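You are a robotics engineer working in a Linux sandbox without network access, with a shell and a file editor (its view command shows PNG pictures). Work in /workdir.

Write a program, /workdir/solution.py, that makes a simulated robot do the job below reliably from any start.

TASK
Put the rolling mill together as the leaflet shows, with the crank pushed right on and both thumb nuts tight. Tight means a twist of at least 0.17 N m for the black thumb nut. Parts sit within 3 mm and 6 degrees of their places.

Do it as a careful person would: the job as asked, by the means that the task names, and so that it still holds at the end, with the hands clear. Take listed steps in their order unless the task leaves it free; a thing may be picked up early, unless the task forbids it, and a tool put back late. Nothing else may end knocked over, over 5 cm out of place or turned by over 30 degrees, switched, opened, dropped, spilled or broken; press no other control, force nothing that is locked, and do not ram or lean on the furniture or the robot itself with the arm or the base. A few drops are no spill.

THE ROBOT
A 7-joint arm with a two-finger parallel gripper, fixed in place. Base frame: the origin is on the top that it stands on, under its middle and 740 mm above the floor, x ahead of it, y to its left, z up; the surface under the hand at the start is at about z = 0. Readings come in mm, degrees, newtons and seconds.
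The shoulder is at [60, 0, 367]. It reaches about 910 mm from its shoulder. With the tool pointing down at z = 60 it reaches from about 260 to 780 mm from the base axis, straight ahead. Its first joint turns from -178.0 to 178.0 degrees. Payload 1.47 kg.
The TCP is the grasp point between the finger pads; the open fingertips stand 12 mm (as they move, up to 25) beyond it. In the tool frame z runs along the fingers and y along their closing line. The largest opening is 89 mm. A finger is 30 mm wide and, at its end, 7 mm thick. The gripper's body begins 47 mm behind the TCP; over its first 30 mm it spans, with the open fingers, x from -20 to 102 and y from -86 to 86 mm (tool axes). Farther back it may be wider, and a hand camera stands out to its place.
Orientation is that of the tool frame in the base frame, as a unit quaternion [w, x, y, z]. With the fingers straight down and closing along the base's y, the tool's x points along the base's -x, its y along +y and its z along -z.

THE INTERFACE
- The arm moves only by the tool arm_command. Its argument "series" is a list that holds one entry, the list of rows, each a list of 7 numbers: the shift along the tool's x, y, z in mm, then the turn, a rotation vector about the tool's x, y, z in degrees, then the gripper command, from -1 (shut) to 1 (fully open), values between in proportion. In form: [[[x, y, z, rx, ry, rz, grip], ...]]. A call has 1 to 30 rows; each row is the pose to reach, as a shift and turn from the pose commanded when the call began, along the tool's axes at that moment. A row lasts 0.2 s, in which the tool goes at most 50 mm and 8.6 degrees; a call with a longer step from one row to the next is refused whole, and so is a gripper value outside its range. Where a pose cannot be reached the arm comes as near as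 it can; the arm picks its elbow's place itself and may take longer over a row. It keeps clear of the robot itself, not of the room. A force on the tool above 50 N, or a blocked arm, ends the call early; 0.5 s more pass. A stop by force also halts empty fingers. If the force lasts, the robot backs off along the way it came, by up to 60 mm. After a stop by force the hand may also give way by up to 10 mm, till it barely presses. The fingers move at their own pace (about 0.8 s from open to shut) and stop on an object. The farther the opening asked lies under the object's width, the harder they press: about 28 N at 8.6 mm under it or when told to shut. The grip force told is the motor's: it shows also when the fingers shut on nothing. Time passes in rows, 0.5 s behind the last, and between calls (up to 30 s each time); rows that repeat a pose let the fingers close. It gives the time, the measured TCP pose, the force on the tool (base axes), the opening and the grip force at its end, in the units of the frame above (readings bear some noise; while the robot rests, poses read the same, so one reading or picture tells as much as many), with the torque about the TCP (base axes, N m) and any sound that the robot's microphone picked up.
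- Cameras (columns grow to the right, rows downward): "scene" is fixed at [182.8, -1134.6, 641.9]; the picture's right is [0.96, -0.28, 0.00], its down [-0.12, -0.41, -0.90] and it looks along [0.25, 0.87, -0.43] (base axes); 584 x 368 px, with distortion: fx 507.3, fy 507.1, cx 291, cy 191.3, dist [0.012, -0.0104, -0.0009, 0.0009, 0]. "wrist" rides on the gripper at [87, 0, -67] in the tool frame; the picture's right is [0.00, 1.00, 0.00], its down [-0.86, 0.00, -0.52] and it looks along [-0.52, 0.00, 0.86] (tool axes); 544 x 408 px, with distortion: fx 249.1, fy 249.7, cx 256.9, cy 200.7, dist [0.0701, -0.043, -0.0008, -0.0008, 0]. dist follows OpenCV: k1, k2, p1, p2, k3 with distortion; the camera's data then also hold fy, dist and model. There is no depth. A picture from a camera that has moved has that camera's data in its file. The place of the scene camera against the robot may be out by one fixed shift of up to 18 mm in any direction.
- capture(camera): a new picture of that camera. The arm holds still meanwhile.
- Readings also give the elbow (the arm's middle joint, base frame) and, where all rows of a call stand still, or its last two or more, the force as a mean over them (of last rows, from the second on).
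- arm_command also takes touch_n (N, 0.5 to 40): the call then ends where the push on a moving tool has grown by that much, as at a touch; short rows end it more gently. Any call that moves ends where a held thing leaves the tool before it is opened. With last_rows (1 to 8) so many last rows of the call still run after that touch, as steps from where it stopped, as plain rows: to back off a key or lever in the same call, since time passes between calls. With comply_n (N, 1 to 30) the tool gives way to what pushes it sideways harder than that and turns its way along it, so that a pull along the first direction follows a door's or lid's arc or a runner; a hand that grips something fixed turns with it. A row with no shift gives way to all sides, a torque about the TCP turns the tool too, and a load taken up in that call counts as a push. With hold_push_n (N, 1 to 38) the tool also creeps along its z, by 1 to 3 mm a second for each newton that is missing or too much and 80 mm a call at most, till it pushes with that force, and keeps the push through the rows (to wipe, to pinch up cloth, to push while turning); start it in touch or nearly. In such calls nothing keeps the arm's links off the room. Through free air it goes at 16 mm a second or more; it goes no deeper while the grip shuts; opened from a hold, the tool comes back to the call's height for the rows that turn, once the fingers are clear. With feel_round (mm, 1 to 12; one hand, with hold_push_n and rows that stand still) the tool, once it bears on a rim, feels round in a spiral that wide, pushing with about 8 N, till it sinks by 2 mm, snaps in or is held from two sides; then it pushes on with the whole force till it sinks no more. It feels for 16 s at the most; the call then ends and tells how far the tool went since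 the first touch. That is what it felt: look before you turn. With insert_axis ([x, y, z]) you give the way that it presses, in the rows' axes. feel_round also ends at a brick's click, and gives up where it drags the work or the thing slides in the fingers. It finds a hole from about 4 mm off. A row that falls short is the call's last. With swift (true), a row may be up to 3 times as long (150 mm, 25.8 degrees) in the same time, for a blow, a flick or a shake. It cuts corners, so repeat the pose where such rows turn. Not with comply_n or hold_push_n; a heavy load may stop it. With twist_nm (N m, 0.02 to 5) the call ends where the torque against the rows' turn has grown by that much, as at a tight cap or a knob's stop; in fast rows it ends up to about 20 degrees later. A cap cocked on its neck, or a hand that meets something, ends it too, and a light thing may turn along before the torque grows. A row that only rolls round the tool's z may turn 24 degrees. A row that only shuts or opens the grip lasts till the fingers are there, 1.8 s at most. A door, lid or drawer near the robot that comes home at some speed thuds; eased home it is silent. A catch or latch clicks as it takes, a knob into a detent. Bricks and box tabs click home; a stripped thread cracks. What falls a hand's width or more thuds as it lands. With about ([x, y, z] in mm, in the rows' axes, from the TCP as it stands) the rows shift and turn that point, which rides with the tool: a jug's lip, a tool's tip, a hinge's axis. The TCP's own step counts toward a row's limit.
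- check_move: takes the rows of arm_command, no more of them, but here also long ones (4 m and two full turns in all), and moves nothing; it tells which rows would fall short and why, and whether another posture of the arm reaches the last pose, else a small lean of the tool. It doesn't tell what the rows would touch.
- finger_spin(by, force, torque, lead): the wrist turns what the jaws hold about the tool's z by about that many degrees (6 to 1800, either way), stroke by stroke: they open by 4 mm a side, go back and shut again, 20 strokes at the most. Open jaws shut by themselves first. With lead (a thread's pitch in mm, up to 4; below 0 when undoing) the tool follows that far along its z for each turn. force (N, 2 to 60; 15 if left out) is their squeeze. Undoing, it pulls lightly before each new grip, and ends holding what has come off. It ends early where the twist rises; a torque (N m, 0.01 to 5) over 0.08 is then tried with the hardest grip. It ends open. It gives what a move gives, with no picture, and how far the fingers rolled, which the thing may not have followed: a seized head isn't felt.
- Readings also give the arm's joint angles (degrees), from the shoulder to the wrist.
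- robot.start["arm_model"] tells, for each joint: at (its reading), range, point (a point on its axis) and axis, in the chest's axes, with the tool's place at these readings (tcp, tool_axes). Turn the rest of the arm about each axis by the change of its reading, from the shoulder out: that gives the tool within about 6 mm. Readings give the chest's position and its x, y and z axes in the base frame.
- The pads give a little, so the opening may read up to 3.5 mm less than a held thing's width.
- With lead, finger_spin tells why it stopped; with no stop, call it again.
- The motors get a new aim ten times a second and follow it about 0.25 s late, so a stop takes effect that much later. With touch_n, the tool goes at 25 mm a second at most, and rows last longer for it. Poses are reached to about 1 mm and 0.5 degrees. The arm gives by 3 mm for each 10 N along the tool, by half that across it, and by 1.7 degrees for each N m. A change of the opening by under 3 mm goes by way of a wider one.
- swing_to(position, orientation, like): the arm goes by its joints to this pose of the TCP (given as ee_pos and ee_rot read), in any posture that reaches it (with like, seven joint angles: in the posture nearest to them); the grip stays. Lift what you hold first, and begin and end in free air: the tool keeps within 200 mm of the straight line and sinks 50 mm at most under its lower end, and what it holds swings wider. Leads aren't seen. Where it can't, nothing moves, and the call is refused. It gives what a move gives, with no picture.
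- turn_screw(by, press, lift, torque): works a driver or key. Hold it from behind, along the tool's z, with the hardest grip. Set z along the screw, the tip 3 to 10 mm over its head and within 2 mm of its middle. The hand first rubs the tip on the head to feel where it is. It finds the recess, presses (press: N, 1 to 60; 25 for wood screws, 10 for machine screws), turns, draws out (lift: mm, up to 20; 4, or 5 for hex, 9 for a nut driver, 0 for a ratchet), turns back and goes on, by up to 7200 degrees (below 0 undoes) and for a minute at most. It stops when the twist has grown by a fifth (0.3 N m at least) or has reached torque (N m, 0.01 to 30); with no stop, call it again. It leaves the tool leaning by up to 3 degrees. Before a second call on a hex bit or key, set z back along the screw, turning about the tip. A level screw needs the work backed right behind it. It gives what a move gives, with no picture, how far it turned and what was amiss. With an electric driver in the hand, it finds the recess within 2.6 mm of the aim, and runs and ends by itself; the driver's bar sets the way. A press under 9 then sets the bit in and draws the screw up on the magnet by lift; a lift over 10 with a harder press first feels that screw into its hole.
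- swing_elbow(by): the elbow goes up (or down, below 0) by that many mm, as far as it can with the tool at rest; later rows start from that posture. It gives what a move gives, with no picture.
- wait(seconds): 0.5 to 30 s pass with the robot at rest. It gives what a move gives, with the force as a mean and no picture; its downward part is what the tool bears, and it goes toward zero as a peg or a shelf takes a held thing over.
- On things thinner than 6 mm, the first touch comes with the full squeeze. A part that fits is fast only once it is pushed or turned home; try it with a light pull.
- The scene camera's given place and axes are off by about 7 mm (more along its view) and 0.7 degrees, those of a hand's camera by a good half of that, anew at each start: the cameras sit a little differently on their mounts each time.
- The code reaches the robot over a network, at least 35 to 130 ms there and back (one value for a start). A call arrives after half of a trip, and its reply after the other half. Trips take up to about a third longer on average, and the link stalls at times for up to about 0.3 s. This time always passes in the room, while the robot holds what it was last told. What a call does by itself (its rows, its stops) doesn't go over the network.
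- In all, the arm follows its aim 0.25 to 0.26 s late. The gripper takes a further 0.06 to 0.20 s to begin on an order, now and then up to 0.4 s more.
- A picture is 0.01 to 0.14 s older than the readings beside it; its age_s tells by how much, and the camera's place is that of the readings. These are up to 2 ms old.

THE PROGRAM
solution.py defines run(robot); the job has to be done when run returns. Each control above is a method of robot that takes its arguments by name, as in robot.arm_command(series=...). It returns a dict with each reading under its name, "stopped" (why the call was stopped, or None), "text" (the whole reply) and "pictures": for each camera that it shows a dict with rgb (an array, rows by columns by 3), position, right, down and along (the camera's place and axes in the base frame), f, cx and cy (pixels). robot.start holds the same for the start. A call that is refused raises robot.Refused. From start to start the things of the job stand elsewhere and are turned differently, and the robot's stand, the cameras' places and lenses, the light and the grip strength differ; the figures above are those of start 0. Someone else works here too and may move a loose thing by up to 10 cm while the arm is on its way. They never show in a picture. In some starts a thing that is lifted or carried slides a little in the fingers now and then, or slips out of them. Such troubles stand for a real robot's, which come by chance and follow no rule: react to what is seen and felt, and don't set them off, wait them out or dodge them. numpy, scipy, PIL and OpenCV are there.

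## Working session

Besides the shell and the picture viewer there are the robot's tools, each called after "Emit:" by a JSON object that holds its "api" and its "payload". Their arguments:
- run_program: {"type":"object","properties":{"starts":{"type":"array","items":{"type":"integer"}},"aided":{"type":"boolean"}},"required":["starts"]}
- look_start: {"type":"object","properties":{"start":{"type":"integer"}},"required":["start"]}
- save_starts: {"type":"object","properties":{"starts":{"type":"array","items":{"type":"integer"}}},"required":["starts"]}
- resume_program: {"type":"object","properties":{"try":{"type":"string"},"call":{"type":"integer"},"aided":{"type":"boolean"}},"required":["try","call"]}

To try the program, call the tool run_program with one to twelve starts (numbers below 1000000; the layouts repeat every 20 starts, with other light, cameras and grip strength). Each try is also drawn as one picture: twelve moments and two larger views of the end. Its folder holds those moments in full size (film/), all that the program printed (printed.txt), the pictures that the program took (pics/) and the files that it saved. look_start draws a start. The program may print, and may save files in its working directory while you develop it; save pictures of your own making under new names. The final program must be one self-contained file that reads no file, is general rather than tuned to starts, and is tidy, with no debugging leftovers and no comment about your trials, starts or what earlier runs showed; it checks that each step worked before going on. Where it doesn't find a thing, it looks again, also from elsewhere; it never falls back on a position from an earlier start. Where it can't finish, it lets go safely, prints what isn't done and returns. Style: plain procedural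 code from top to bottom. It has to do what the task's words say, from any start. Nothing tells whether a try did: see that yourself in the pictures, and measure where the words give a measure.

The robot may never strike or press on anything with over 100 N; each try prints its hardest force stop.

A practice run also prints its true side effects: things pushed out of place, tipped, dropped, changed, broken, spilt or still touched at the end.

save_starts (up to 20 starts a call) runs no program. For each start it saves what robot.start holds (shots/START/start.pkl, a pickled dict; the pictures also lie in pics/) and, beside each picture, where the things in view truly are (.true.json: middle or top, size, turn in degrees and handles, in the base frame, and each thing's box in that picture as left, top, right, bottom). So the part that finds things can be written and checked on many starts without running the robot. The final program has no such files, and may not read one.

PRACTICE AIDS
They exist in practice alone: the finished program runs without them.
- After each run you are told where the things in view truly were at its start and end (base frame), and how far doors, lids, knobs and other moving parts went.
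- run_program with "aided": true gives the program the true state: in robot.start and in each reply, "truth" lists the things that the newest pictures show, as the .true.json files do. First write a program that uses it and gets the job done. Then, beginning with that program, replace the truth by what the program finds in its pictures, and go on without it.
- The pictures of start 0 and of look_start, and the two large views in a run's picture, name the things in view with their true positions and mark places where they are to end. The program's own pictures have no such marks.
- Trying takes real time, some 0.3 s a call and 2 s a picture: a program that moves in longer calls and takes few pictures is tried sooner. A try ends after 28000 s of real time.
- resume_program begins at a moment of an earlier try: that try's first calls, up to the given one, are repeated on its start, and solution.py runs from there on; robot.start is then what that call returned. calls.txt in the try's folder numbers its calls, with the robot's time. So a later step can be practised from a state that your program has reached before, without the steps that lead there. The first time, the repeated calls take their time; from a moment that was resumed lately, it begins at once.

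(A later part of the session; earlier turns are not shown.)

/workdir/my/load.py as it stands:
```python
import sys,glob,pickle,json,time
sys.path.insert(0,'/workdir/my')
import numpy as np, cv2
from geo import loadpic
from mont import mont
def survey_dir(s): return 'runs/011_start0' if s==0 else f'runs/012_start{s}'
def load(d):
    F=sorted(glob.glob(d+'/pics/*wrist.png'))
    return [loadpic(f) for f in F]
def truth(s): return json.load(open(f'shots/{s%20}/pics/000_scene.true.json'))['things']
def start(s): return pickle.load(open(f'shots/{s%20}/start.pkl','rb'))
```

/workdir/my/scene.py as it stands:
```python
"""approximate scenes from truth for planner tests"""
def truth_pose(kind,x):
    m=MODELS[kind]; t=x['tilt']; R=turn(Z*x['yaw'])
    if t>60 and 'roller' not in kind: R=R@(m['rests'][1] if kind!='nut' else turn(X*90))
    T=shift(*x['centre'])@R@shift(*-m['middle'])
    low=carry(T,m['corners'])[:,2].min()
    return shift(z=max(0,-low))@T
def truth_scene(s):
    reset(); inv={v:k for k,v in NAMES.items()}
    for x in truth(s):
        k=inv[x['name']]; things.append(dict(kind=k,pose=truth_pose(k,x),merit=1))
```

View /workdir/runs/022_start2/film.png

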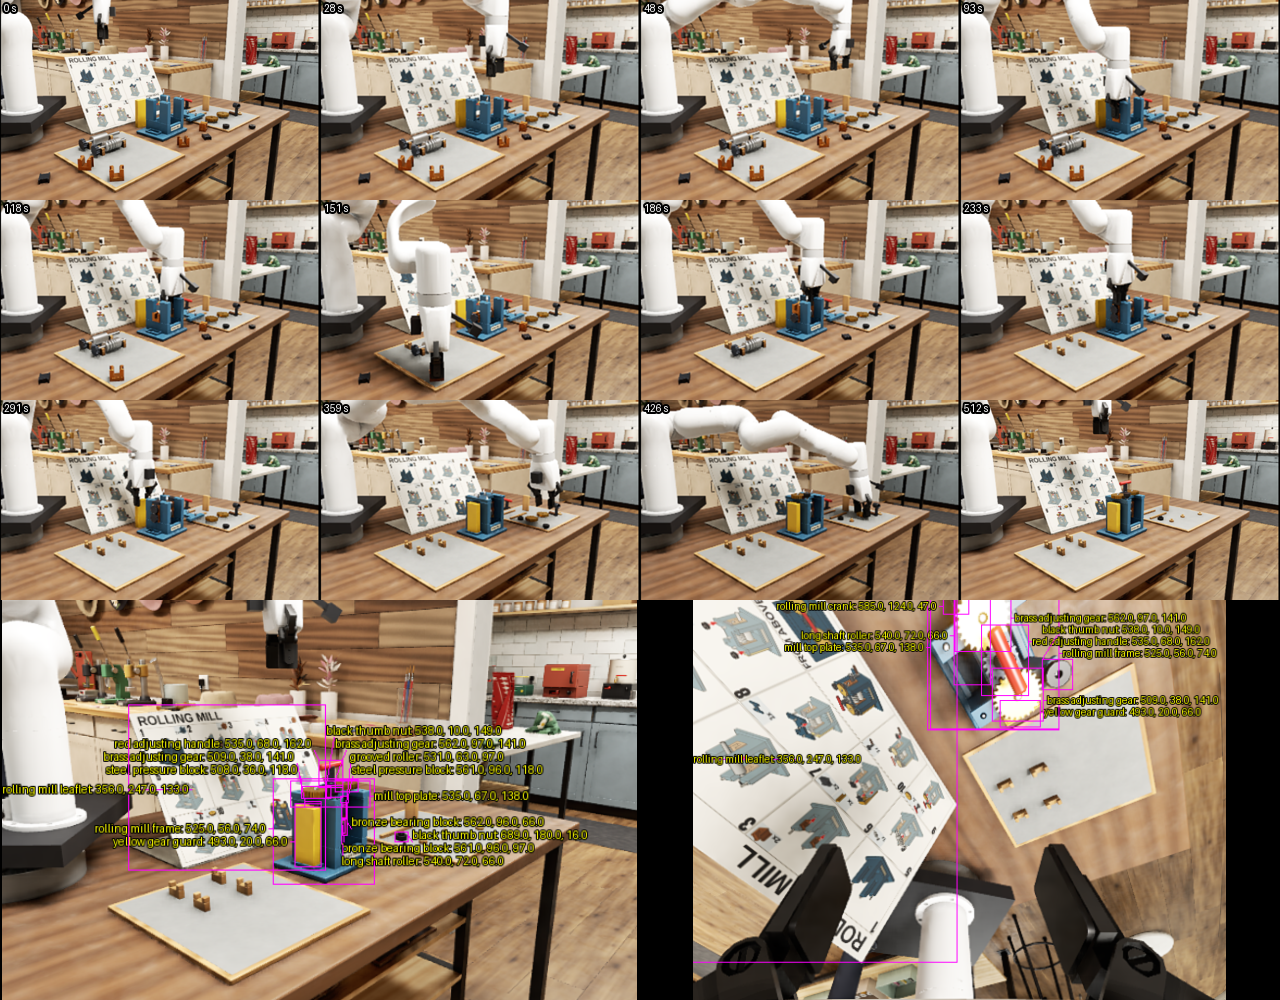

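```bash
cd /workdir && cat src/b_solid.py src/c_parts.py; ls runs/022_start2 | tr '\n' ' ' | cut -c1-3000
```

```text
# ------------------------------------------------------------------ solids

def loft(rings):
    """A convex solid through parallel rings of corners: its faces and edges."""
    rings = np.array(rings, float)
    n = rings.shape[1]
    middle = rings.mean((0, 1))
    following = np.roll(rings, -1, 1)
    sides = unit(np.cross(following[1:] - rings[:-1], rings[1:] - following[:-1]))
    sides *= np.sign(np.sum(sides * (rings[:-1] - middle), -1, keepdims=True))
    cap = unit(np.cross(rings[0, 1] - rings[0, 0], rings[0, 2] - rings[0, 1]))
    cap *= np.sign(cap @ (rings[-1, 0] - middle))
    bands = np.concatenate([np.tile(-cap, (1, n, 1)), sides, np.tile(cap, (1, n, 1))])
    normals = np.vstack([-cap, cap, sides.reshape(-1, 3)])
    anchors = np.vstack([rings[0, 0], rings[-1, 0], rings[:-1].reshape(-1, 3)])
    around = np.stack([rings, following, bands[:-1], bands[1:]], 2).reshape(-1, 4, 3)
    along = np.stack([rings[:-1], rings[1:], sides, np.roll(sides, 1, 1)], 2).reshape(-1, 4, 3)
    return dict(corners=rings.reshape(-1, 3), normals=normals, offsets=np.sum(normals * anchors, 1),
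                low=rings.min((0, 1)), high=rings.max((0, 1)), edges=np.vstack([around, along]),
                smooth=np.r_[np.zeros(len(around), bool), np.full(len(along), n > 8)])


def oblong(x0, x1, y0, y1, z):
    return [(x0, y0, z), (x1, y0, z), (x1, y1, z), (x0, y1, z)]


def box(x0, x1, y0, y1, z0, z1):
    return loft([oblong(x0, x1, y0, y1, z0), oblong(x0, x1, y0, y1, z1)])


def rod(axis, u, v, profile, n=24):
    """A turned solid along x or z through (u, v); the profile lists (place, radius)."""
    a = np.arange(n) * 2 * np.pi / n
    rings = [np.c_[u + r * np.cos(a), v + r * np.sin(a), np.full(n, h)] for h, r in profile]
    return loft([ring if axis == "z" else ring[:, [2, 0, 1]] for ring in rings])


def cog(teeth, root, tip):
    """A gear wheel, 10 high: a disc, and a bar for each pair of opposite teeth."""
    pitch = 360 / teeth
    tooth = [(root, -0.4), (tip, -0.13), (tip, 0.13), (root, 0.4)]
    bars = [[[carry(turn(Z * (side + pitch * (k + 0.35 + aside))), (r, 0, z)) for side in (0, 180) for r, aside in tooth]
             for z in (0, 10)] for k in range(teeth // 2)]
    return [rod("z", 0, 0, [(0, root), (10, root)])] + [loft(bar) for bar in bars]


def depth_in(solids, points):
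    """How deep points lie in a set of solids; below zero, about how far outside."""
    return np.max([np.min(s["offsets"] - points @ s["normals"].T, -1) for s in solids], 0)


def hidden(solids, points, eye):
    """Which points have one of the solids between them and the eye."""
    rays = eye - points
    near = 0.4 / np.linalg.norm(rays, axis=1)
    behind = np.zeros(len(points), bool)
    for s in solids:
        room = s["offsets"] - 0.02 - points @ s["normals"].T
        rate = rays @ s["normals"].T
        meet = room / np.where(rate == 0, 1e-9, rate)
        enter = np.maximum(np.where(rate < 0, meet, 0).max(1), near)
        behind |= enter < np.where(rate >= 0, meet, 1).min(1)
    return behind


def make_model(solids, holes=(), shown=None, spacing=1.5, paint=None, painted=1, period=360, falls=()):
    """Solids with points along their open edges, or along those of finer solids that are shown in their stead.
    Holes give only the rim at their far end."""
    shown = shown or solids
    rims = [h["edges"][len(h["corners"]) // 2:len(h["corners"])] for h in holes]
    edges = np.vstack([s["edges"] for s in shown] + rims)
    smooth = np.concatenate([s["smooth"] for s in shown] + [np.zeros(len(r), bool) for r in rims])
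    counts = np.maximum(1, np.round(np.linalg.norm(edges[:, 1] - edges[:, 0], axis=1) / spacing)).astype(int)
    index = np.repeat(np.arange(len(edges)), counts)
    share = np.concatenate([(np.arange(c) + 0.5) / c for c in counts])
    start, end, left, right = edges[index].transpose(1, 0, 2)
    points = start + (end - start) * share[:, None]
    tangents = unit(end - start)
    is_rim = index >= len(edges) - sum(map(len, rims))
    left = np.where(is_rim[:, None], right, left)
    around = [points + 0.1 * (np.cos(a) * left + np.sin(a) * np.cross(tangents, left))
              for a in (np.arange(16) + 0.5) * np.pi / 8]
    filled = sum(depth_in(shown, ring) > 0 for ring in around)
    keep = is_rim | np.where(smooth[index], filled <= 8, (filled != 8) & (filled < 15))
    corners = np.vstack([s["corners"] for s in solids])
    middle = (corners.min(0) + corners.max(0)) / 2
    skin = np.vstack([corners, points[keep & (depth_in(solids, points) > -0.1)]])
    skin = skin[np.sort(np.unique(np.round(skin / (2.5 * spacing)), axis=0, return_index=True)[1])]
    core = np.vstack([(s["corners"] + s["corners"].mean(0)) / 2 for s in solids[:painted]])
    return dict(solids=solids, shown=shown, points=points[keep], tangents=tangents[keep], left=left[keep], right=right[keep],
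                smooth=smooth[index][keep], corners=corners, skin=skin, middle=middle, half=corners.max(0) - middle,
                radius=np.linalg.norm(corners - middle, axis=1).max(), sights={}, core=core,
                paint=paint, period=period, rests=[np.eye(4), *falls])


def edges_in_sight(model, eye):
    """Indices of the edge points that are seen from an eye."""
    rays = eye - model["points"]
    left, right = np.sum(model["left"] * rays, 1) > 0, np.sum(model["right"] * rays, 1) > 0
    facing = np.flatnonzero(np.where(model["smooth"], left != right, left | right))
    return facing[~hidden(model["shown"], model["points"][facing], eye)]


def distances(model, poses, other, pose, most=25.0):
    """About how far a model at each of the poses stays from another model; below zero where they meet."""
    least = np.full(len(poses), most)
    relative = inverse(pose) @ poses
    apart = np.abs(relative[:, :3, :3] @ model["middle"] + relative[:, :3, 3] - other["middle"]) - other["half"]
    close = np.flatnonzero(np.linalg.norm(np.maximum(apart, 0), axis=1) < model["radius"] + most)
    for part in np.array_split(close, len(close) // 40 + 1):
        for a, b, at in ((model, other, relative[part]), (other, model, inverse(relative[part]))):
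            points = a["skin"] @ at[:, :3, :3].transpose(0, 2, 1) + at[:, None, :3, 3]
            for solid in b["solids"]:
                within = (points > solid["low"] - most) & (points < solid["high"] + most)
                i, j = np.nonzero(within[..., 0] & within[..., 1] & within[..., 2])
                if len(i):
                    np.minimum.at(least, part[i], -depth_in([solid], points[i, j]))
    return least


# ------------------------------------------------------------------- parts

BOTH = (1, -1)
FULL_OPENING = 89.0
LENS_ON_TOOL = shift(86.5, 0, -68) @ turn(Y * -31.1) @ turn(Z * 90)


def frame_solids():
    solids = [box(-86.5, 57.3, -61.3, 61.3, 0, 12.2), box(-77.2, -73.7, -23, 23, 12.2, 16), box(-53, -49.5, -23, 23, 12.2, 16)]
    for a in BOTH:
        solids += [box(32 * a, 47.8 * a, -13.7, 13.7, 12.2, 50), box(-32, 32, 40.8 * a, 49.8 * a, 12.2, 38.7),
                   box(-77.2, -49.5, 23 * a, 26.5 * a, 12.2, 16)]
        for b in BOTH:
            post = [oblong(32 * a, 47.8 * a, 13.7 * b, 49.8 * b, z) for z in (12.2, 122.1)]
            top = 148.4 if a == b else 134.6
            solids += [loft(post + [oblong(33.9 * a, 45.9 * a, 15.6 * b, 49.8 * b, 126)]),
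                       rod("z", 40 * a, 40 * b, [(126, 2.65), (top, 2.65)], 12)]
    return solids


def flanges(height):
    return [box(8.95 * a, 11.85 * a, 12.9 * b, 16.8 * b, 0, height) for a in BOTH for b in BOTH]


def bearing_solids():
    cheeks = [loft([oblong(-11.85, 11.85, inner * b, 12.9 * b, z) for inner, z in ((6.55, 0), (6.55, 27.3), (8.95, 31))])
              for b in BOTH]
    return [box(-11.85, 11.85, -6.55, 6.55, 0, 9.4)] + cheeks + flanges(31)


def roller_solids(end, lands):
    return [rod("x", 0, 0, [(-64, 16), (-54, 16)]), rod("x", 0, 0, [(-54, 5.9), (end, 5.9)], 12)] + [
        rod("x", 0, 0, [(a, 14.9), (b, 14.9)]) for a, b in lands]


def make_models():
    """Each kind of thing with its paint, the ways it may lie, and the turn about z that leaves it alike."""
    on_x, on_y, over = [turn(Y * 90 * a) for a in BOTH], [turn(X * 90 * a) for a in BOTH], turn(X * 180)
    stand = [box(-140, 140, -130, 220, 70, 100), rod("z", 0, 0, [(0, 125), (70, 125)], 12), rod("z", 60, 0, [(100, 64), (420, 64)], 12)]
    easel = loft([oblong(-210, 210, 0, 193, 0), oblong(-210, 210, 0, 193, 4), oblong(-210, 210, 150, 156, 270)])
    cradles = [box(35.5 * a, 44.5 * a, y + 6.5 * b, y + 13.5 * b, 8, 30) for a in BOTH for b in BOTH for y in (35, 100)]
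    rests = [box(-120, -5, y - 4, y + 4, 8, 16) for y in (40, 100)] + [rod("z", x, y, [(8, 9), (16, 9)], 12)
                                                                       for x, y in ((85, -75), (0, -40), (-85, -40))]
    rests += [box(29, 41, 56, 84, 8, 80), rod("x", 70, 66.6, [(41, 5), (67, 5)], 12), rod("z", 85, -75, [(16, 3), (24, 3)], 12)]
    lands = [(-27, -20.5), (-14.5, -9.8), (-5.2, 0.1), (3.2, 7.3), (9.8, 27)]
    guard = [box(-9.25, -6.95, -22, 22, 0, 108), box(-6.95, 9.25, -19.7, 19.7, 105.7, 108)]
    guard += [box(-6.95, 9.25, 19.7 * b, 22 * b, 0, 108) for b in BOTH]
    plate = [box(-29, 29, -18, 18, 0, 10)] + [box(29 * a, 51 * a, -51, 51, 0, 10) for a in BOTH]
    plate += [rod("z", x, 0, [(10, 3.9), (23.5, 3.9)], 12) for x in (-40, 0, 40)]
    plate_holes = [rod("z", 40 * a, 40 * b, [(0, 3.5), (10, 3.5)], 12) for a in BOTH for b in BOTH]
    tee = [rod("x", 0, 46.1, [(-27.9, 6), (27.9, 6)], 16), rod("z", 0, 0, [(10, 7.2), (42, 7.2)], 12)]
    crank = [rod("x", 0, 0, [(-12.35, 11), (12.35, 11)]), box(-5.5, 1.5, -5.4, 5.4, -47, -9),
             rod("x", 0, -39.7, [(1.5, 6.9), (36.5, 6.9)], 12)]
    bores = [rod("x", 0, 0, [(0, 6.3), (12.35 * a, 6.3)], 12) for a in BOTH]
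    nut = [rod("z", 0, 0, [(5.5, 12.2), (15, 12.2)]), rod("z", 0, 0, [(0, 5.5), (5.5, 5.5)], 12)]
    return {
        "frame": make_model(frame_solids(), spacing=3, paint="blue", painted=15),
        "stand": make_model(stand, spacing=5),
        "leaflet": make_model([loft([oblong(-210, 210, 0, 4, 4), oblong(-210, 210, 150, 154, 268)])], spacing=6),
        "easel": make_model([easel], spacing=6),
        "roller tray": make_model([box(-130, 130, -145, 145, 0, 8)] + cradles, [box(-123, 123, -138, 138, 0, 8)], spacing=4),
        "gear tray": make_model([box(-135, 135, -145, 145, 0, 8)] + rests, [box(-128, 128, -138, 138, 0, 8)], spacing=4),
        "plate": make_model(plate, plate_holes, spacing=2, paint="blue", painted=3, period=180, falls=[turn(X * 165)]),
        "guard": make_model(guard, spacing=2, paint="yellow", painted=4, falls=on_x + on_y),
        "gear": make_model([rod("z", 0, 0, [(0, 24), (10, 24)], 36)], [rod("z", 0, 0, [(0, 4.3), (10, 4.3)], 12)],
                           cog(24, 22.6, 25.5), paint="yellow", period=15),
        "handle": make_model(tee + [rod("z", 0, 0, [(0, 16), (10, 16)])], (), tee + cog(16, 14.6, 17.5),
                             paint="red", period=180, falls=[turn(X * 103)]),
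        "long roller": make_model(roller_solids(80, [(-27, 27)]), paint="dark"),
        "long shaft": make_model([rod("x", 0, 0, [(56, 5.9), (80, 5.9)], 12)]),
        "grooved roller": make_model(roller_solids(52, lands), paint="dark"),
        "crank": make_model(crank, bores, paint="dark", falls=[turn(X * 96 * a) for a in BOTH] + [turn(Y * -80)]),
        "bearing": make_model(bearing_solids(), paint="bronze", painted=3, period=180, falls=[on_x[0], on_y[0], over]),
        "pressure block": make_model([box(-11.85, 11.85, -12.9, 12.9, 0, 12)] + flanges(12), paint="dark", period=180,
                                     falls=[on_x[0], on_y[0]]),
        "nut": make_model(nut, [rod("z", 0, 0, [(5, 3), (15, 3)], 12)], paint="dark", period=0,
                          falls=[turn(X * 50), on_y[0], over]),
    }


MODELS = make_models()


def fingertip(gap):
    """How far the fingertips stand beyond the TCP."""
    return np.sqrt(55 ** 2 - (gap / 2 - 9) ** 2) - 30


def finger_solids(gap):
    tip, side = fingertip(gap), gap / 2
    solids = []
    for b in BOTH:
        solids += [loft([oblong(-15, 15, side * b, (side + thick) * b, tip - back) for thick, back in ((7, 0), (13, 17), (13, 38))]),
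                   loft([oblong(-17, 17, side * b, (side + 14) * b, tip - 38), oblong(-19, 19, side * b, (side + 42) * b, tip - 61),
                         oblong(-19, 19, 0, 58 * b, -100)])]
    return solids


PALM = [loft([oblong(-20, 20, -50, 50, -47), oblong(-34, 34, -50, 50, -110)]), box(58, 103, -23, 23, -115, -56),
        box(-56, -30, -22, 22, -118, -68), box(-40, 62, -42, 42, -190, -108)]


@functools.cache
def hand_model(gap):
    return make_model(finger_solids(gap) + PALM, spacing=1.6)
calls.txt film film.png log.txt note_0036_before.pkl note_0040_closed.pkl note_0043_hover.pkl note_0048_after.pkl note_0050_before.pkl note_0054_closed.pkl note_0057_hover.pkl note_0062_after.pkl note_0064_before.pkl note_0068_closed.pkl note_0071_hover.pkl note_0076_after.pkl note_0078_before.pkl note_0082_closed.pkl note_0085_hover.pkl note_0090_after.pkl note_0092_before.pkl note_0096_closed.pkl note_0099_hover.pkl note_0104_after.pkl note_0106_before.pkl note_0110_closed.pkl note_0113_hover.pkl note_0118_after.pkl note_0120_before.pkl note_0124_closed.pkl note_0127_hover.pkl note_0132_after.pkl note_0150_examine.pkl note_0150_examine2.pkl note_0152_before.pkl note_0156_closed.pkl note_0159_hover.pkl note_0164_after.pkl note_0167_before.pkl note_0171_closed.pkl note_0174_hover.pkl note_0179_after.pkl note_0183_examine.pkl note_0183_examine2.pkl note_0186_before.pkl note_0190_closed.pkl note_0193_hover.pkl note_0198_after.pkl note_0200_before.pkl note_0204_closed.pkl note_0207_hover.pkl note_0209_hover.pkl note_0214_after.pkl note_0216_before.pkl note_0223_examine.pkl note_0223_examine2.pkl note_0225_before.pkl note_0229_closed.pkl note_0232_hover.pkl note_0237_after.pkl note_0239_before.pkl note_0243_closed.pkl note_0246_hover.pkl note_0251_after.pkl note_0253_before.pkl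 note_0257_closed.pkl note_0260_hover.pkl note_0265_after.pkl note_0267_before.pkl note_0271_closed.pkl note_0274_hover.pkl note_0279_after.pkl note_0281_before.pkl note_0285_closed.pkl note_0288_aside.pkl note_0294_before.pkl note_0298_closed.pkl note_0301_hover.pkl note_0307_after.pkl pics printed.txt solution.py state_0_34.pkl state_10_198.pkl state_11_214.pkl state_12_237.pkl state_13_251.pkl state_14_265.pkl state_15_279.pkl state_1_48.pkl state_2_62.pkl state_3_76.pkl state_4_90.pkl state_5_104.pkl state_6_118.pkl state_7_132.pkl state_8_164.pkl state_9_179.pkl state_end_308.pkl trace.txt 
```

```bash
cd /workdir && cat src/d_sight.py src/d_match.py src/d_find.py
```

```text
# ---------------------------------------------------------------- pictures

now = {"mount": np.eye(4), "white": np.ones(3), "bias": np.zeros(3)}


def make_picture(raw, gap):
    """A picture of the hand camera, with a mask of what the fingers leave free."""
    told = shift(*raw["position"])
    told[:3, :3] = Rotation.from_matrix(np.transpose([raw["right"], raw["down"], raw["along"]])).as_matrix()
    picture = dict(rgb=raw["rgb"], told=told, focus=np.array([raw["f"], raw.get("fy", raw["f"])]),
                   centre=np.array([raw["cx"], raw["cy"]]), dist=np.array(raw.get("dist", np.zeros(5))))
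    covered = np.zeros(raw["rgb"].shape[:2], np.uint8)
    for solid in finger_solids(gap) + PALM[:1]:
        seen = carry(inverse(LENS_ON_TOOL @ now["mount"]), solid["corners"])
        pixels = seen[:, :2] / np.maximum(seen[:, 2:], 8) * picture["focus"] + picture["centre"]
        cv2.fillConvexPoly(covered, cv2.convexHull(pixels.astype(np.int32)), 1)
    covered[int(picture["centre"][1] + 0.7 * picture["focus"][1]):] = 1
    picture["free"] = cv2.erode(1 - cv2.dilate(covered, np.ones((25, 25))), np.ones((7, 7)), borderValue=0)
    return picture


def eye_of(picture):
    return (picture["told"] @ now["mount"])[:3, 3]


def project(picture, points, mount=None):
    """Pixels of points; those out of the lens's field get a pixel far outside."""
    seen = carry(inverse(picture["told"] @ (now["mount"] if mount is None else mount)), points)
    depth = np.maximum(seen[..., 2], 1e-3)
    x, y = seen[..., 0] / depth, seen[..., 1] / depth
    k1, k2, p1, p2, k3 = picture["dist"]
    r = x * x + y * y
    scale = 1 + r * (k1 + r * (k2 + r * k3)) + 2 * (p1 * y + p2 * x)
    pixels = np.stack([x * scale + p2 * r, y * scale + p1 * r], -1) * picture["focus"] + picture["centre"]
    return np.where(r[..., None] < 2.3, pixels, -1e4)


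def sample(image, pixels, how=cv2.INTER_LINEAR):
    """An image's values at an array of pixels; zero outside it."""
    grid = pixels.astype(np.float32).reshape(-1, pixels.shape[-2], 2)
    return cv2.remap(image, grid, None, how).reshape(pixels.shape[:-1] + image.shape[2:])


def in_view(picture, pixels):
    return sample(picture["free"], pixels, cv2.INTER_NEAREST) > 0


def white_of(pictures):
    """The colour in which the camera shows the arm's white base."""
    spots = np.array([now["shoulder"] + (0, y, z) for y in (-10, 0, 10) for z in range(-230, -140, 10)])
    colours = np.vstack([sample(p["rgb"] * p["free"][..., None], project(p, spots)) for p in pictures]).astype(float)
    colours = colours[(colours.min(1) > 100) & (colours.max(1) < 250) & (colours.min(1) > 0.7 * colours.max(1))]
    return np.median(colours / colours[:, 1:2], 0) if len(colours) else np.ones(3)


PAINTS = ("plain", "blue", "yellow", "red", "bronze", "dark")


def paints(picture):
    """For each pixel, from 0 to 255, how well it matches each paint."""
    def above(value, low, high):
        return np.clip((value - low) / (high - low), 0, 1)

    if "paints" not in picture:
        rgb = cv2.GaussianBlur(picture["rgb"], (0, 0), 0.7).astype(np.float32) / now["white"].astype(np.float32) + 6
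        r, g, b = cv2.split(rgb)
        warm, ruddy, golden = (r - b) / (r + b), (r - g) / (r + g), (g - b) / (g + b)
        light = rgb.max(2)
        around = cv2.resize(cv2.medianBlur(picture["rgb"].max(2)[::4, ::4], 21), light.shape[::-1]) + 6.0
        layers = [above(warm, 0.17, 0.11), above(warm, -0.1, -0.18),
                  above(golden, 0.2, 0.3) * above(ruddy - 0.2 * golden, 0.12, 0.06) * above(light, 50, 80),
                  above(ruddy, 0.27, 0.37) * above(golden, 0.18, 0.1), above(warm, 0.36, 0.48) * above(ruddy, 0.08, 0.13) * above(golden, 0.12, 0.2),
                  above(light / around, 0.85, 0.6) * above(warm, 0.16, 0.08) * above(warm, -0.24, -0.16)]
        picture["paints"] = (255 * np.dstack(layers)).astype(np.uint8)
    return picture["paints"]


# ---------------------------------------------------------------- matching

things = [dict(kind="stand", pose=np.eye(4))]


def shades(picture):
    if "shades" not in picture:
        picture["shades"] = cv2.GaussianBlur((picture["rgb"] / np.float32(255)) ** np.float32(0.8), (0, 0), 0.6)
    return picture["shades"]


def grain(picture):
    """The direction of the edge at each pixel, as a complex number of twice its angle; near 0 where there is none."""
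    if "grain" not in picture:
        slope = (cv2.Sobel(shades(picture), -1, 1, 0) + 1j * cv2.Sobel(shades(picture), -1, 0, 1)) / 8
        field = (slope ** 2).sum(2) / ((np.abs(slope) ** 2).sum(2) + 0.03 ** 2)
        picture["grain"] = (field * picture["free"]).astype(np.complex64)
    return picture["grain"]


def centre_of(thing):
    return carry(thing["pose"], MODELS[thing["kind"]]["middle"])


def screened(points, eye, screens):
    """Which points are hidden from an eye by other things."""
    behind = np.zeros(len(points), bool)
    for thing in screens:
        model, back = MODELS[thing["kind"]], inverse(thing["pose"])
        rays, to_thing = unit(points - eye), centre_of(thing) - eye
        near = np.flatnonzero(to_thing @ to_thing - (rays @ to_thing) ** 2 < model["radius"] ** 2)
        if len(near):
            behind[near] |= hidden(model["solids"], carry(back, points[near]), carry(back, eye))
    return behind


def outline(model, pose, picture, most, screens=()):
    """Some of the model's edge points that a picture shows, their pixels, and the way across each edge."""
    eye = eye_of(picture)
    local = carry(inverse(pose), eye) - model["middle"]
    span = np.linalg.norm(local)
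    key = (*np.round(local / span * 12).tolist(), round(np.log(span) * 4))
    if key not in model["sights"]:
        model["sights"][key] = edges_in_sight(model, local + model["middle"]).astype(np.int16)
    seen = model["sights"][key]
    seen = seen[np.linspace(0, len(seen) - 1, min(most, len(seen))).astype(int)]
    points = carry(pose, model["points"][seen])
    pixels, ahead = project(picture, np.stack([points, points + model["tangents"][seen] @ pose[:3, :3].T]))
    keep = in_view(picture, pixels) & ~screened(points, eye, screens) & (np.abs(ahead - pixels).max(1) * span > 60)
    return model["points"][seen[keep]], pixels[keep], unit(ahead - pixels)[keep, ::-1] * (1, -1), keep.mean()


def nearest_edges(picture, pixels, across, spread):
    """How far along each given direction the nearest clear edge lies, and how clear it is."""
    steps = np.arange(-2 * spread - 2, 2 * spread + 2.01, 0.5)
    line = pixels[:, None] + steps[:, None] * across[:, None]
    before, profile, after = [sample(shades(picture), line + k * across[:, None, ::-1] * (1, -1), cv2.INTER_CUBIC)
                              for k in (-1, 0, 1)]
    profile = (before + profile + after) / 3
    slope = np.linalg.norm(profile[:, 2:] - profile[:, :-2], axis=2)
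    slope *= slope > 0.6 * np.linalg.norm(after - before, axis=2)[:, 1:-1]
    a, b, c = slope[:, :-2], slope[:, 1:-1], slope[:, 2:]
    merit = ((b >= a) & (b > c)) * np.minimum(b, 0.15) * np.exp(-0.5 * (steps[2:-2] / spread) ** 2)
    best = merit.argmax(1)
    a, b, c, merit = (v[np.arange(len(pixels)), best] for v in (a, b, c, merit))
    offset = steps[2:-2][best] + 0.25 * (a - c) / np.minimum(a - 2 * b + c, -1e-9)
    return offset * (merit > 0), np.clip((b - 0.015) / 0.05, 0, 1) * (merit > 0)


LOOSE = np.array([20, 20, 20, 15, 15, 15.0])
LEVEL = np.array([20, 20, 20, 0, 0, 15.0])
ON_TABLE = np.array([20, 20, 0, 0, 0, 15.0])


def refine(kind, pose, pictures, play=LOOSE, spreads=(2.5, 1.5, 1, 1), screens=(), calibrate=False, most=300, axes=np.eye(3)):
    """Draw a model's edges onto those of the pictures. Play is how far the pose may give, along and
    about the axes; with calibrate the camera's seat on the hand gives too."""
    model = MODELS[kind]
    play = np.r_[play, np.array([8, 8, 8, 1, 1, 1.0]) * calibrate]
    free, gone = np.flatnonzero(play), np.zeros(12)

    def changed(step):
        middle = carry(pose, model["middle"])
        return (shift(*(middle + axes @ step[:3])) @ turn(axes @ step[3:6]) @ shift(*-middle) @ pose,
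                now["mount"] @ shift(*step[6:9]) @ turn(step[9:]))

    for spread in spreads:
        trials = [changed(0.1 * np.eye(12)[k]) for k in free]
        rates, offsets, weights = [np.zeros((0, len(free)))], [[]], [[]]
        for picture in pictures:
            points, pixels, across, _ = outline(model, pose, picture, most, screens)
            if len(points) > 5:
                offset, clear = nearest_edges(picture, pixels, across, spread)
                moved = np.array([project(picture, carry(p, points), m) for p, m in trials])
                rates.append(10 * np.sum((moved - pixels) * across, 2).T)
                offsets.append(offset)
                weights.append(clear)
        rates, offsets, weights = np.vstack(rates), np.concatenate(offsets), np.concatenate(weights)
        step, pull = np.zeros(12), 4 / play[free] ** 2
        for k in range(6):
            trust = weights / (1 + ((offsets - rates @ step[free]) / (spread * max(0.5, 1.1 - 0.2 * k))) ** 2)
            step[free] = np.linalg.solve(rates.T @ (rates * trust[:, None]) + np.diag(pull + 0.05),
                                         rates.T @ (trust * offsets) - pull * gone[free])
        pose, now["mount"] = changed(step)
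        gone += step
    return pose


def agreement(kind, pose, pictures, screens=(), least=0.6):
    """The share of a model's edges that the pictures bear out, from 0 to 1; less if they show under a least part of it."""
    found, total = 0, 0
    for picture in pictures:
        points, pixels, across, share = outline(MODELS[kind], pose, picture, 300, screens)
        if len(points) > 5:
            offset, clear = nearest_edges(picture, pixels, across, 1)
            found += share * np.mean(clear * np.exp(-0.5 * (offset / 0.8) ** 2))
            total += share
    return found / max(total, least)


def search(kind, place, pictures, rests, floors, reach, pitch):
    """The best pose for each way to lie, among all turns and shifts that bring the model's paint near a place."""
    model = MODELS[kind]
    spot, grid = model["core"].mean(0), np.arange(-reach, reach + 0.1, pitch)
    arm = np.linalg.norm((model["corners"] - spot)[:, :2], axis=1).max()
    blurs = [max(0.1, 0.4 * pitch * p["focus"][0] / np.linalg.norm(eye_of(p) - place) - 0.5) for p in pictures]
    fields = [cv2.GaussianBlur(np.dstack([grain(p).real, grain(p).imag]), (0, 0), blur).view(np.complex64)[..., 0]
              for p, blur in zip(pictures, blurs)]
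    results = []
    for rest in rests:
        rest = shift(z=-carry(rest, model["corners"])[:, 2].min()) @ rest
        misses = np.abs(floors + carry(rest, spot)[2] - place[2])
        feet = floors[misses < misses.min() + 25]
        shifts = np.array(list(itertools.product(grid, grid, feet - feet[0])))
        rest = shift(*-carry(rest, spot)[:2], feet[0]) @ rest
        period = model["period"] if abs(rest[2, 2]) > 0.999 else 360
        yaws = np.linspace(0, period, int(np.radians(period) * max(arm, 25) / pitch / 1.6) + 1, endpoint=False)
        poses = [shift(*place[:2]) @ turn(Z * yaw) @ rest for yaw in yaws]
        scores = np.zeros((len(poses), len(shifts)), np.float32)
        for picture, field in zip(pictures, fields):
            middle = carry(poses[0], spot)
            moves = np.round(project(picture, middle + shifts) - project(picture, middle)).astype(int) @ (1, field.shape[1])
            for k, pose in enumerate(poses):
                _, pixels, across, share = outline(model, pose, picture, 70)
                if len(pixels):
                    cells = np.round(pixels).astype(int) @ (1, field.shape[1])
                    wanted = ((across @ (1, -1j)) ** 2).astype(np.complex64)
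                    scores[k] += (field.take(moves[:, None] + cells, mode="clip") @ wanted).real * share / len(cells)
        k, j = np.unravel_index(scores.argmax(), scores.shape)
        results.append((scores[k, j] / len(pictures), shift(*shifts[j]) @ poses[k]))
    return sorted(results, key=lambda result: -result[0])


def best_views(pictures, point, count, screens=()):
    """The nearest pictures in which a point is in plain view."""
    around = point + np.array([(0, 0, 0), (15, 0, 0), (-15, 0, 0), (0, 15, 0), (0, -15, 0)])
    clear = [p for p in pictures if np.mean(in_view(p, project(p, around)) & ~screened(around, eye_of(p), screens)) > 0.7]
    return sorted(clear, key=lambda p: np.linalg.norm(eye_of(p) - point))[:count]


def vote(pictures, middle, reach, height, pitch, screens=()):
    """A level grid of points and, for each paint, how well all the pictures that see a point agree on it."""
    steps = np.arange(-reach, reach + 0.1, pitch)
    grid = np.stack(np.meshgrid(middle[0] + steps, middle[1] + steps, height, indexing="ij"), -1)[:, :, 0]
    total, count = np.zeros(grid.shape[:2] + (len(PAINTS),)), np.zeros(grid.shape[:2])
    for picture in pictures:
        pixels = project(picture, grid)
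        seen = in_view(picture, pixels)
        seen[seen] = ~screened(grid[seen], eye_of(picture), screens)
        total += sample(paints(picture), pixels, cv2.INTER_NEAREST) * seen[..., None] / 255
        count += seen
    return grid, total / np.maximum(count, min(len(pictures), 2.5))[..., None]


# ----------------------------------------------------------------- finding

WANTED = {"plate": 1, "guard": 1, "gear": 2, "handle": 1, "long roller": 1, "grooved roller": 1, "crank": 1,
          "bearing": 4, "pressure block": 2, "nut": 2}
BERTHS = {"roller tray": [(kind, shift(0, y, 28) @ turn(Z * yaw)) for kind in ("long roller", "grooved roller") for y in (34, 99) for yaw in (0, 180)],
          "gear tray": [("gear", shift(x, -40, 16)) for x in (-85, 0)]}
failures = []


def merit_of(thing):
    return thing["merit"]


def inside(thing, points):
    return depth_in(MODELS[thing["kind"]]["solids"], carry(inverse(thing["pose"]), points))


def fixed_things():
    return [thing for thing in things if thing["kind"] not in WANTED or thing.get("seated")]


def floors_for(kind, place):
    """The heights at which a part may rest near a place: on the table, a tray or the mill."""
    heights = {0, 8, 12} if "roller" in kind else {0, 8}
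    for thing in fixed_things():
        here = carry(inverse(thing["pose"]), place)[:2]
        heights |= {round(thing["pose"][2, 3] + solid["high"][2]) for solid in MODELS[thing["kind"]]["solids"]
                    if np.all((here > solid["low"][:2] - 15) & (here < solid["high"][:2] + 15))}
    return np.array(sorted(heights))


def find_frame(pictures):
    grid, votes = vote(pictures, (400, 100), 640, 70, 8)
    blue = ndimage.uniform_filter(votes[..., PAINTS.index("blue")] ** 2, 11)
    place = grid[np.unravel_index(blue.argmax(), blue.shape)]
    views = best_views(pictures, place, 5)
    if blue.max() > 0.3 and views:
        pose = search("frame", place, views, [np.eye(4)], np.zeros(1), 28, 4)[0][1]
        return refine("frame", pose, views, ON_TABLE, (5, 3, 2, 1.5))


def plain_oblongs(pictures, length, width, count):
    """Poses of the best plain-coloured oblongs of that size on the table, clear of what is known."""
    grid, votes = vote(pictures, (400, 100), 640, 12, 8)
    plain = votes[..., 0] * (np.maximum(np.abs(grid[..., 0]) - 170, np.abs(grid[..., 1] - 45) - 205) > 0)
    for thing in things:
        plain *= inside(thing, grid) < -10
    offsets = np.stack(np.meshgrid(*[np.arange(-280, 281, 8)] * 2, indexing="ij"), -1)
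    yaws, merits = np.arange(0, 180, 3), []
    for yaw in yaws:
        out = (np.abs(offsets @ turn(Z * yaw)[:2, :2]) - (length / 2, width / 2)).max(-1)
        core, border = out < 0, (out >= 0) & (out < 30)
        merits.append(cv2.filter2D(plain, -1, core / core.sum() - 0.5 * border / border.sum(), borderType=cv2.BORDER_CONSTANT))
    merits = np.array(merits)
    for _ in range(count):
        k, i, j = np.unravel_index(merits.argmax(), merits.shape)
        yield shift(*grid[i, j, :2]) @ turn(Z * yaws[k])
        merits[:, np.linalg.norm(grid - grid[i, j], axis=2) < 0.8 * width] = -1


def find_easel(pictures):
    trials = [refine("leaflet", place @ turn(Z * yaw) @ shift(y=-95), pictures, ON_TABLE, (10, 7, 4, 2, 1.5))
              for place in plain_oblongs(pictures, 420, 190, 2) for yaw in (0, 180)]
    merits = [agreement("leaflet", pose, pictures) for pose in trials]
    return dict(kind="easel", pose=trials[np.argmax(merits)], merit=max(merits))


def find_trays(pictures, places):
    """Which tray lies at which of two places, and how it is turned."""
    fits = {}
    for (k, place), kind in itertools.product(enumerate(places), BERTHS):
        views = best_views(pictures, place[:3, 3], 5, things)
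        poses = [refine(kind, place @ turn(Z * yaw), views, ON_TABLE, (8, 5, 3, 1.5)) for yaw in (0, 90, 180, 270)]
        trials = [dict(kind=kind, pose=pose, merit=agreement(kind, pose, views, things)) for pose in poses]
        log("tray", k, kind, np.round([t["merit"] for t in trials], 2))  #dev
        fits[k, kind] = max(trials, key=merit_of)
    return max(([fits[k, "roller tray"], fits[1 - k, "gear tray"]] for k in (0, 1)), key=lambda pair: sum(map(merit_of, pair)))


def paint_spots(pictures, middle, reach, screens):
    """For each paint, the places where the pictures agree on a patch of it, the clearest first."""
    layers = [vote(pictures, middle, reach, height, 4, screens) for height in (12, 28, 50, 100, 142)]
    spots = {}
    for k, paint in enumerate(PAINTS[1:], 1):
        width = {"blue": 7, "yellow": 2.5}.get(paint, 1.3)
        strength = np.array([ndimage.gaussian_filter(votes[..., k] ** 2, width) for _, votes in layers])
        strength -= 1.5 * ndimage.grey_opening(strength.max(0), int(4 * width + 10))
        best = strength.max(0)
        peaks = np.argwhere((best == ndimage.maximum_filter(best, int(4 * width + 3))) & (best > 0.05))
        spots[paint] = [(best[i, j], layers[strength[:, i, j].argmax()][0][i, j])
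                        for i, j in sorted(peaks.tolist(), key=lambda peak: -best[tuple(peak)])]
    return spots


def paint_share(kind, pose, pictures, screens):
    model = MODELS[kind]
    points, values = carry(pose, model["core"]), [[0]]
    for picture in pictures:
        pixels = project(picture, points)
        seen = in_view(picture, pixels) & ~screened(points, eye_of(picture), screens)
        values.append(sample(paints(picture), pixels, cv2.INTER_NEAREST)[seen, PAINTS.index(model["paint"])] / 255)
    return np.concatenate(values).mean()


def judge(kind, pose, pictures, screens):
    """A thing refined from a first guess, with how well the pictures bear it out."""
    pose = refine(kind, pose, pictures, screens=screens)
    edges, paint = agreement(kind, pose, pictures, screens), paint_share(kind, pose, pictures, screens)
    if kind == "long roller":
        edges *= min(1, 0.5 + 2 * agreement("long shaft", pose, pictures, screens))
    thing = dict(kind=kind, pose=pose, merit=edges * min(1, 0.4 + 1.5 * paint), views=pictures, sure=False)
    thing.update(edges=edges, paint=paint)  #dev
    thing["merit"] -= 0.1 * sum(k == kind and np.linalg.norm(place - centre_of(thing)) < 15 for k, place in failures)
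    return thing


def overlap(thing, others):
    points = carry(thing["pose"], MODELS[thing["kind"]]["skin"])
    near = [o for o in others if np.linalg.norm(centre_of(o) - centre_of(thing)) < MODELS[o["kind"]]["radius"] + MODELS[thing["kind"]]["radius"]]
    return any(max(inside(o, points).max(), inside(thing, carry(o["pose"], MODELS[o["kind"]]["skin"])).max()) > 4.5
               or np.linalg.norm(centre_of(o) - centre_of(thing)) < 15 for o in near)


def leanings(kind):
    """The ways a part may lie, also with one side up on a tray's edge."""
    model, rests = MODELS[kind], []
    for rest in model["rests"]:
        upright = abs(rest[2, 2]) > 0.999
        sides = range(0, max(1, model["period"]) if upright else 360, 60 if upright else 90)
        rests += [rest] + [turn(carry(turn(Z * side), X * 18)) @ rest for side in sides if model["radius"] < 45]
    return rests


def find_parts(pictures, wanted, middle, reach, closely=0, hints=()):
    """Look round a place for parts of the wanted kinds, besides the known things; the likeliest come first.
    Closely is the number of patches to try in all ways of leaning, in place of a quick look at many."""
    screens = [t for t in fixed_things() if "tray" not in t["kind"]]
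    spots, guesses = paint_spots(pictures, middle, reach, screens), []
    for kind in wanted:
        model = MODELS[kind]
        taken = screens + [t for t in things if t["kind"] in WANTED]
        free = [place for _, place in spots[model["paint"]] if all(inside(t, place) < (0 if closely else -4) for t in taken)]
        free = sorted(free[:2 * closely], key=lambda place: np.linalg.norm(place - middle))[:closely] or free[:{"dark": 16, "bronze": 9}.get(model["paint"], 4)]
        starts = [*hints] + [tray["pose"] @ berth for tray in things for k, berth in BERTHS.get(tray["kind"], ()) if k == kind]
        for place in free:
            views = best_views(pictures, place, 4, screens)
            rests, pitch = (leanings(kind), 2.25) if closely else (model["rests"], 3)
            found = views and search(kind, place, views, rests, floors_for(kind, place), 18 if kind in ("plate", "guard") else 9, pitch)
            guesses += [judge(kind, pose, views, screens) for score, pose in found[:6 if closely else 2] if score > 0.1]
        for pose in starts:
            guesses.append(judge(kind, pose, best_views(pictures, centre_of(dict(kind=kind, pose=pose)), 4, screens), screens))
    chosen = []
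    for guess in sorted(guesses, key=merit_of, reverse=True):
        if guess["merit"] > 0.25 and not overlap(guess, things + chosen):
            chosen.append(guess)
    return chosen
```

```bash
cd /workdir && export OMP_NUM_THREADS=1 OPENBLAS_NUM_THREADS=1 && cat my/notes.py my/show.py my/dev.py && python my/notes.py runs/022_start2 '_02(0|1|2|3)[0-9]_(before|closed|hover|after)' 4
```

```text
"""usage: notes.py rundir regex cols  -> montage of noted pictures with overlays"""
exec(open('my/dev.py').read())
import re
def notes(d,pat='.'): 
    return [(f,pickle.load(open(f,'rb'))) for f in sorted(glob.glob(d+'/note_*.pkl')) if re.search(pat,f.split('/')[-1])]
def use(n):
    now['mount']=n['mount']; now['white']=n['white']; things[:]=n['things']; return n['picture']
def draw(im,p,kind,T,col,sc,off,screens=()):
    q=dict(p,free=np.ones_like(p['free']))
    _,uv,_,_=outline(MODELS[kind],T,q,500,screens)
    for u in (uv-off+.5)*sc-.5: cv2.circle(im,(int(round(u[0])),int(round(u[1]))),1,col,-1)
if __name__=='__main__':
    ims=[]; ov=len(sys.argv)<5
    for f,n in notes(sys.argv[1],sys.argv[2]):
        p=use(n); off=np.array([117,60]); sc=400/280
        im=p['rgb'][60:340,117:397,::-1]; im=cv2.resize(((im/255.)**.75*255).astype(np.uint8),None,fx=sc,fy=sc,interpolation=cv2.INTER_CUBIC)
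        if ov and n['held']: draw(im,p,n['held']['kind'],n['tool']@n['held']['grip'],(0,255,0),sc,off)
        im=np.ascontiguousarray(im[::-1,::-1]); cv2.putText(im,f.split('/')[-1][5:-4],(4,14),0,.5,(0,255,255),1); ims.append(im)
    mont(ims,'my/t.png',int(sys.argv[3]))
"""usage: show.py rundir regex cols scale [kinds,comma]  -> full pictures with overlays of the held part and kinds"""
exec(open('my/notes.py').read().split("if __name__")[0])
ims=[]; sc=float(sys.argv[4]); kinds=sys.argv[5].split(',') if len(sys.argv)>5 else []
for f,n in notes(sys.argv[1],sys.argv[2]):
    p=use(n); off=np.array([0,0])
    im=p['rgb'][:,:,::-1]; im=cv2.resize(((im/255.)**.75*255).astype(np.uint8),None,fx=sc,fy=sc,interpolation=cv2.INTER_CUBIC if sc>1 else cv2.INTER_AREA)
    if n['held'] and 'held' in kinds: draw(im,p,n['held']['kind'],n['tool']@n['held']['grip'],(0,255,0),sc,off)
    for t in things:
        if t['kind'].split()[0] in kinds: draw(im,p,t['kind'],t['pose'],(0,255,255),sc,off,[o for o in things if o is not t and 'tray' not in o['kind']])
    im=np.ascontiguousarray(im[::-1,::-1]); cv2.putText(im,f.split('/')[-1][5:-4],(4,14),0,.5,(0,255,255),1); ims.append(im)
mont(ims,'my/t.png',int(sys.argv[3]))
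exec(open('my/load.py').read())
for f in('a_head','b_solid','c_parts','d_sight','d_match'): exec(open(f'src/{f}.py').read())
now['shoulder']=np.array([60,0,367.])
def overlay(kind,T,p,sc=3,pad=12,gam=.7,screens=()):
    pts,uv,_,_=outline(MODELS[kind],T,p,400,screens)
    if len(uv)==0: return np.zeros((9,9,3),np.uint8)
    a=np.maximum(uv.min(0)-pad,0).astype(int); b=(uv.max(0)+pad).astype(int)
    im=p['rgb'][a[1]:b[1],a[0]:b[0],::-1]
    if sc>20: sc=sc/max(im.shape)
    im=cv2.resize(((im/255.)**gam*255).astype(np.uint8),None,fx=sc,fy=sc,interpolation=cv2.INTER_CUBIC)
    for q in (uv-a+.5)*sc-.5: cv2.circle(im,(int(round(q[0])),int(round(q[1]))),1,(0,255,0),-1)
    return im
def calibrated(s):
    now['mount']=np.eye(4)
    P=[make_picture(p,88.8) for p in load(survey_dir(s))]; now['white']=white_of(P)
    tr=[x for x in truth(s) if 'frame' in x['name']][0]
    T=shift(*tr['centre'][:2])@turn(Z*tr['yaw'])@shift(14.6)
    refine('frame',T,best_views(P,np.array(tr['centre']),8),np.array([.1,.1,0,0,0,1.]),(4,3,2.5,1.5,1),calibrate=True)
    return P
def ortho(P,T,xr,yr,z,sc,n=3,grid=20):
    loc=np.stack(np.meshgrid(np.arange(xr[0],xr[1],1/sc),np.arange(yr[1],yr[0],-1/sc),[z*1.]),-1)[:,:,0]; W=carry(T,loc)
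    acc=0;cnt=0
    for p in P:
        uv=project(p,W); w=in_view(p,uv)*(300/np.linalg.norm(W-eye_of(p),axis=2))**n
        acc=acc+sample(p['rgb'],uv,cv2.INTER_CUBIC)*w[...,None];cnt=cnt+w
    im=(acc/(cnt[...,None]+1e-12))[...,::-1].astype(np.uint8); g=im.copy()
    for u in range(int(np.ceil(xr[0]/grid))*grid,xr[1],grid):
        x=int((u-xr[0])*sc); cv2.line(g,(x,0),(x,9999),(0,255,0),1); [cv2.putText(i,str(u),(x+1,10),0,.33,(255,255,255),1) for i in(im,g)]
    for v in range(int(np.ceil(yr[0]/grid))*grid,yr[1],grid):
        y=int((yr[1]-v)*sc); cv2.line(g,(0,y),(9999,y),(0,255,0),1); [cv2.putText(i,str(v),(1,y-1),0,.33,(255,255,255),1) for i in(im,g)]
    return cv2.addWeighted(im,.75,g,.25,0)
exec(open('src/d_find.py').read())
def log(*a): print('   ',*a)
NAMES={'frame':'rolling mill frame','plate':'mill top plate','guard':'yellow gear guard','gear':'brass adjusting gear','handle':'red adjusting handle','long roller':'long shaft roller','grooved roller':'grooved roller','crank':'rolling mill crank','bearing':'bronze bearing block','pressure block':'steel pressure block','nut':'black thumb nut'}
def report(found,tr,allofthem=False):
    used=set(); line=[]
    for t in found:
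        c=centre_of(t); d,i=min((np.linalg.norm(c-x['centre']),i) for i,x in enumerate(tr)); x=tr[i]
        tilt=angle_between(t['pose'][:3,2],Z)
        ok=d<8 and x['name']==NAMES[t['kind']]
        if ok: used.add(i)
        if ok and not t.get('spare') and d<3 and not allofthem: line.append(f"{t['kind'][:4]} {t['merit']:.2f}/{d:.1f}"); continue
        if t['merit']>.3 or ok or not t.get('spare'): print(f"   {'ok ' if ok else 'BAD'} {'spare' if t.get('spare') else ''} {t['kind']} {c.round()} m={t['merit']:.2f} e={t['edges']:.2f} p={t['paint']:.2f} c={t.get('coarse',0):.2f} tilt {tilt:.0f} | {x['name']} d={d:.1f} tilt {x['tilt']}")
    print('   '+' '.join(line))
    for i,x in enumerate(tr):
        if i not in used and 'frame' not in x['name']: print('   MISSED',x['name'],x['centre'],x['tilt'])
for f in open("my/pieces").read().split()[6:]: exec(open(f).read())
exec(open('my/mock.py').read())
STANDING=things[0]
def reset(): things[:]=[STANDING]
exec(open("my/scene.py").read())
```

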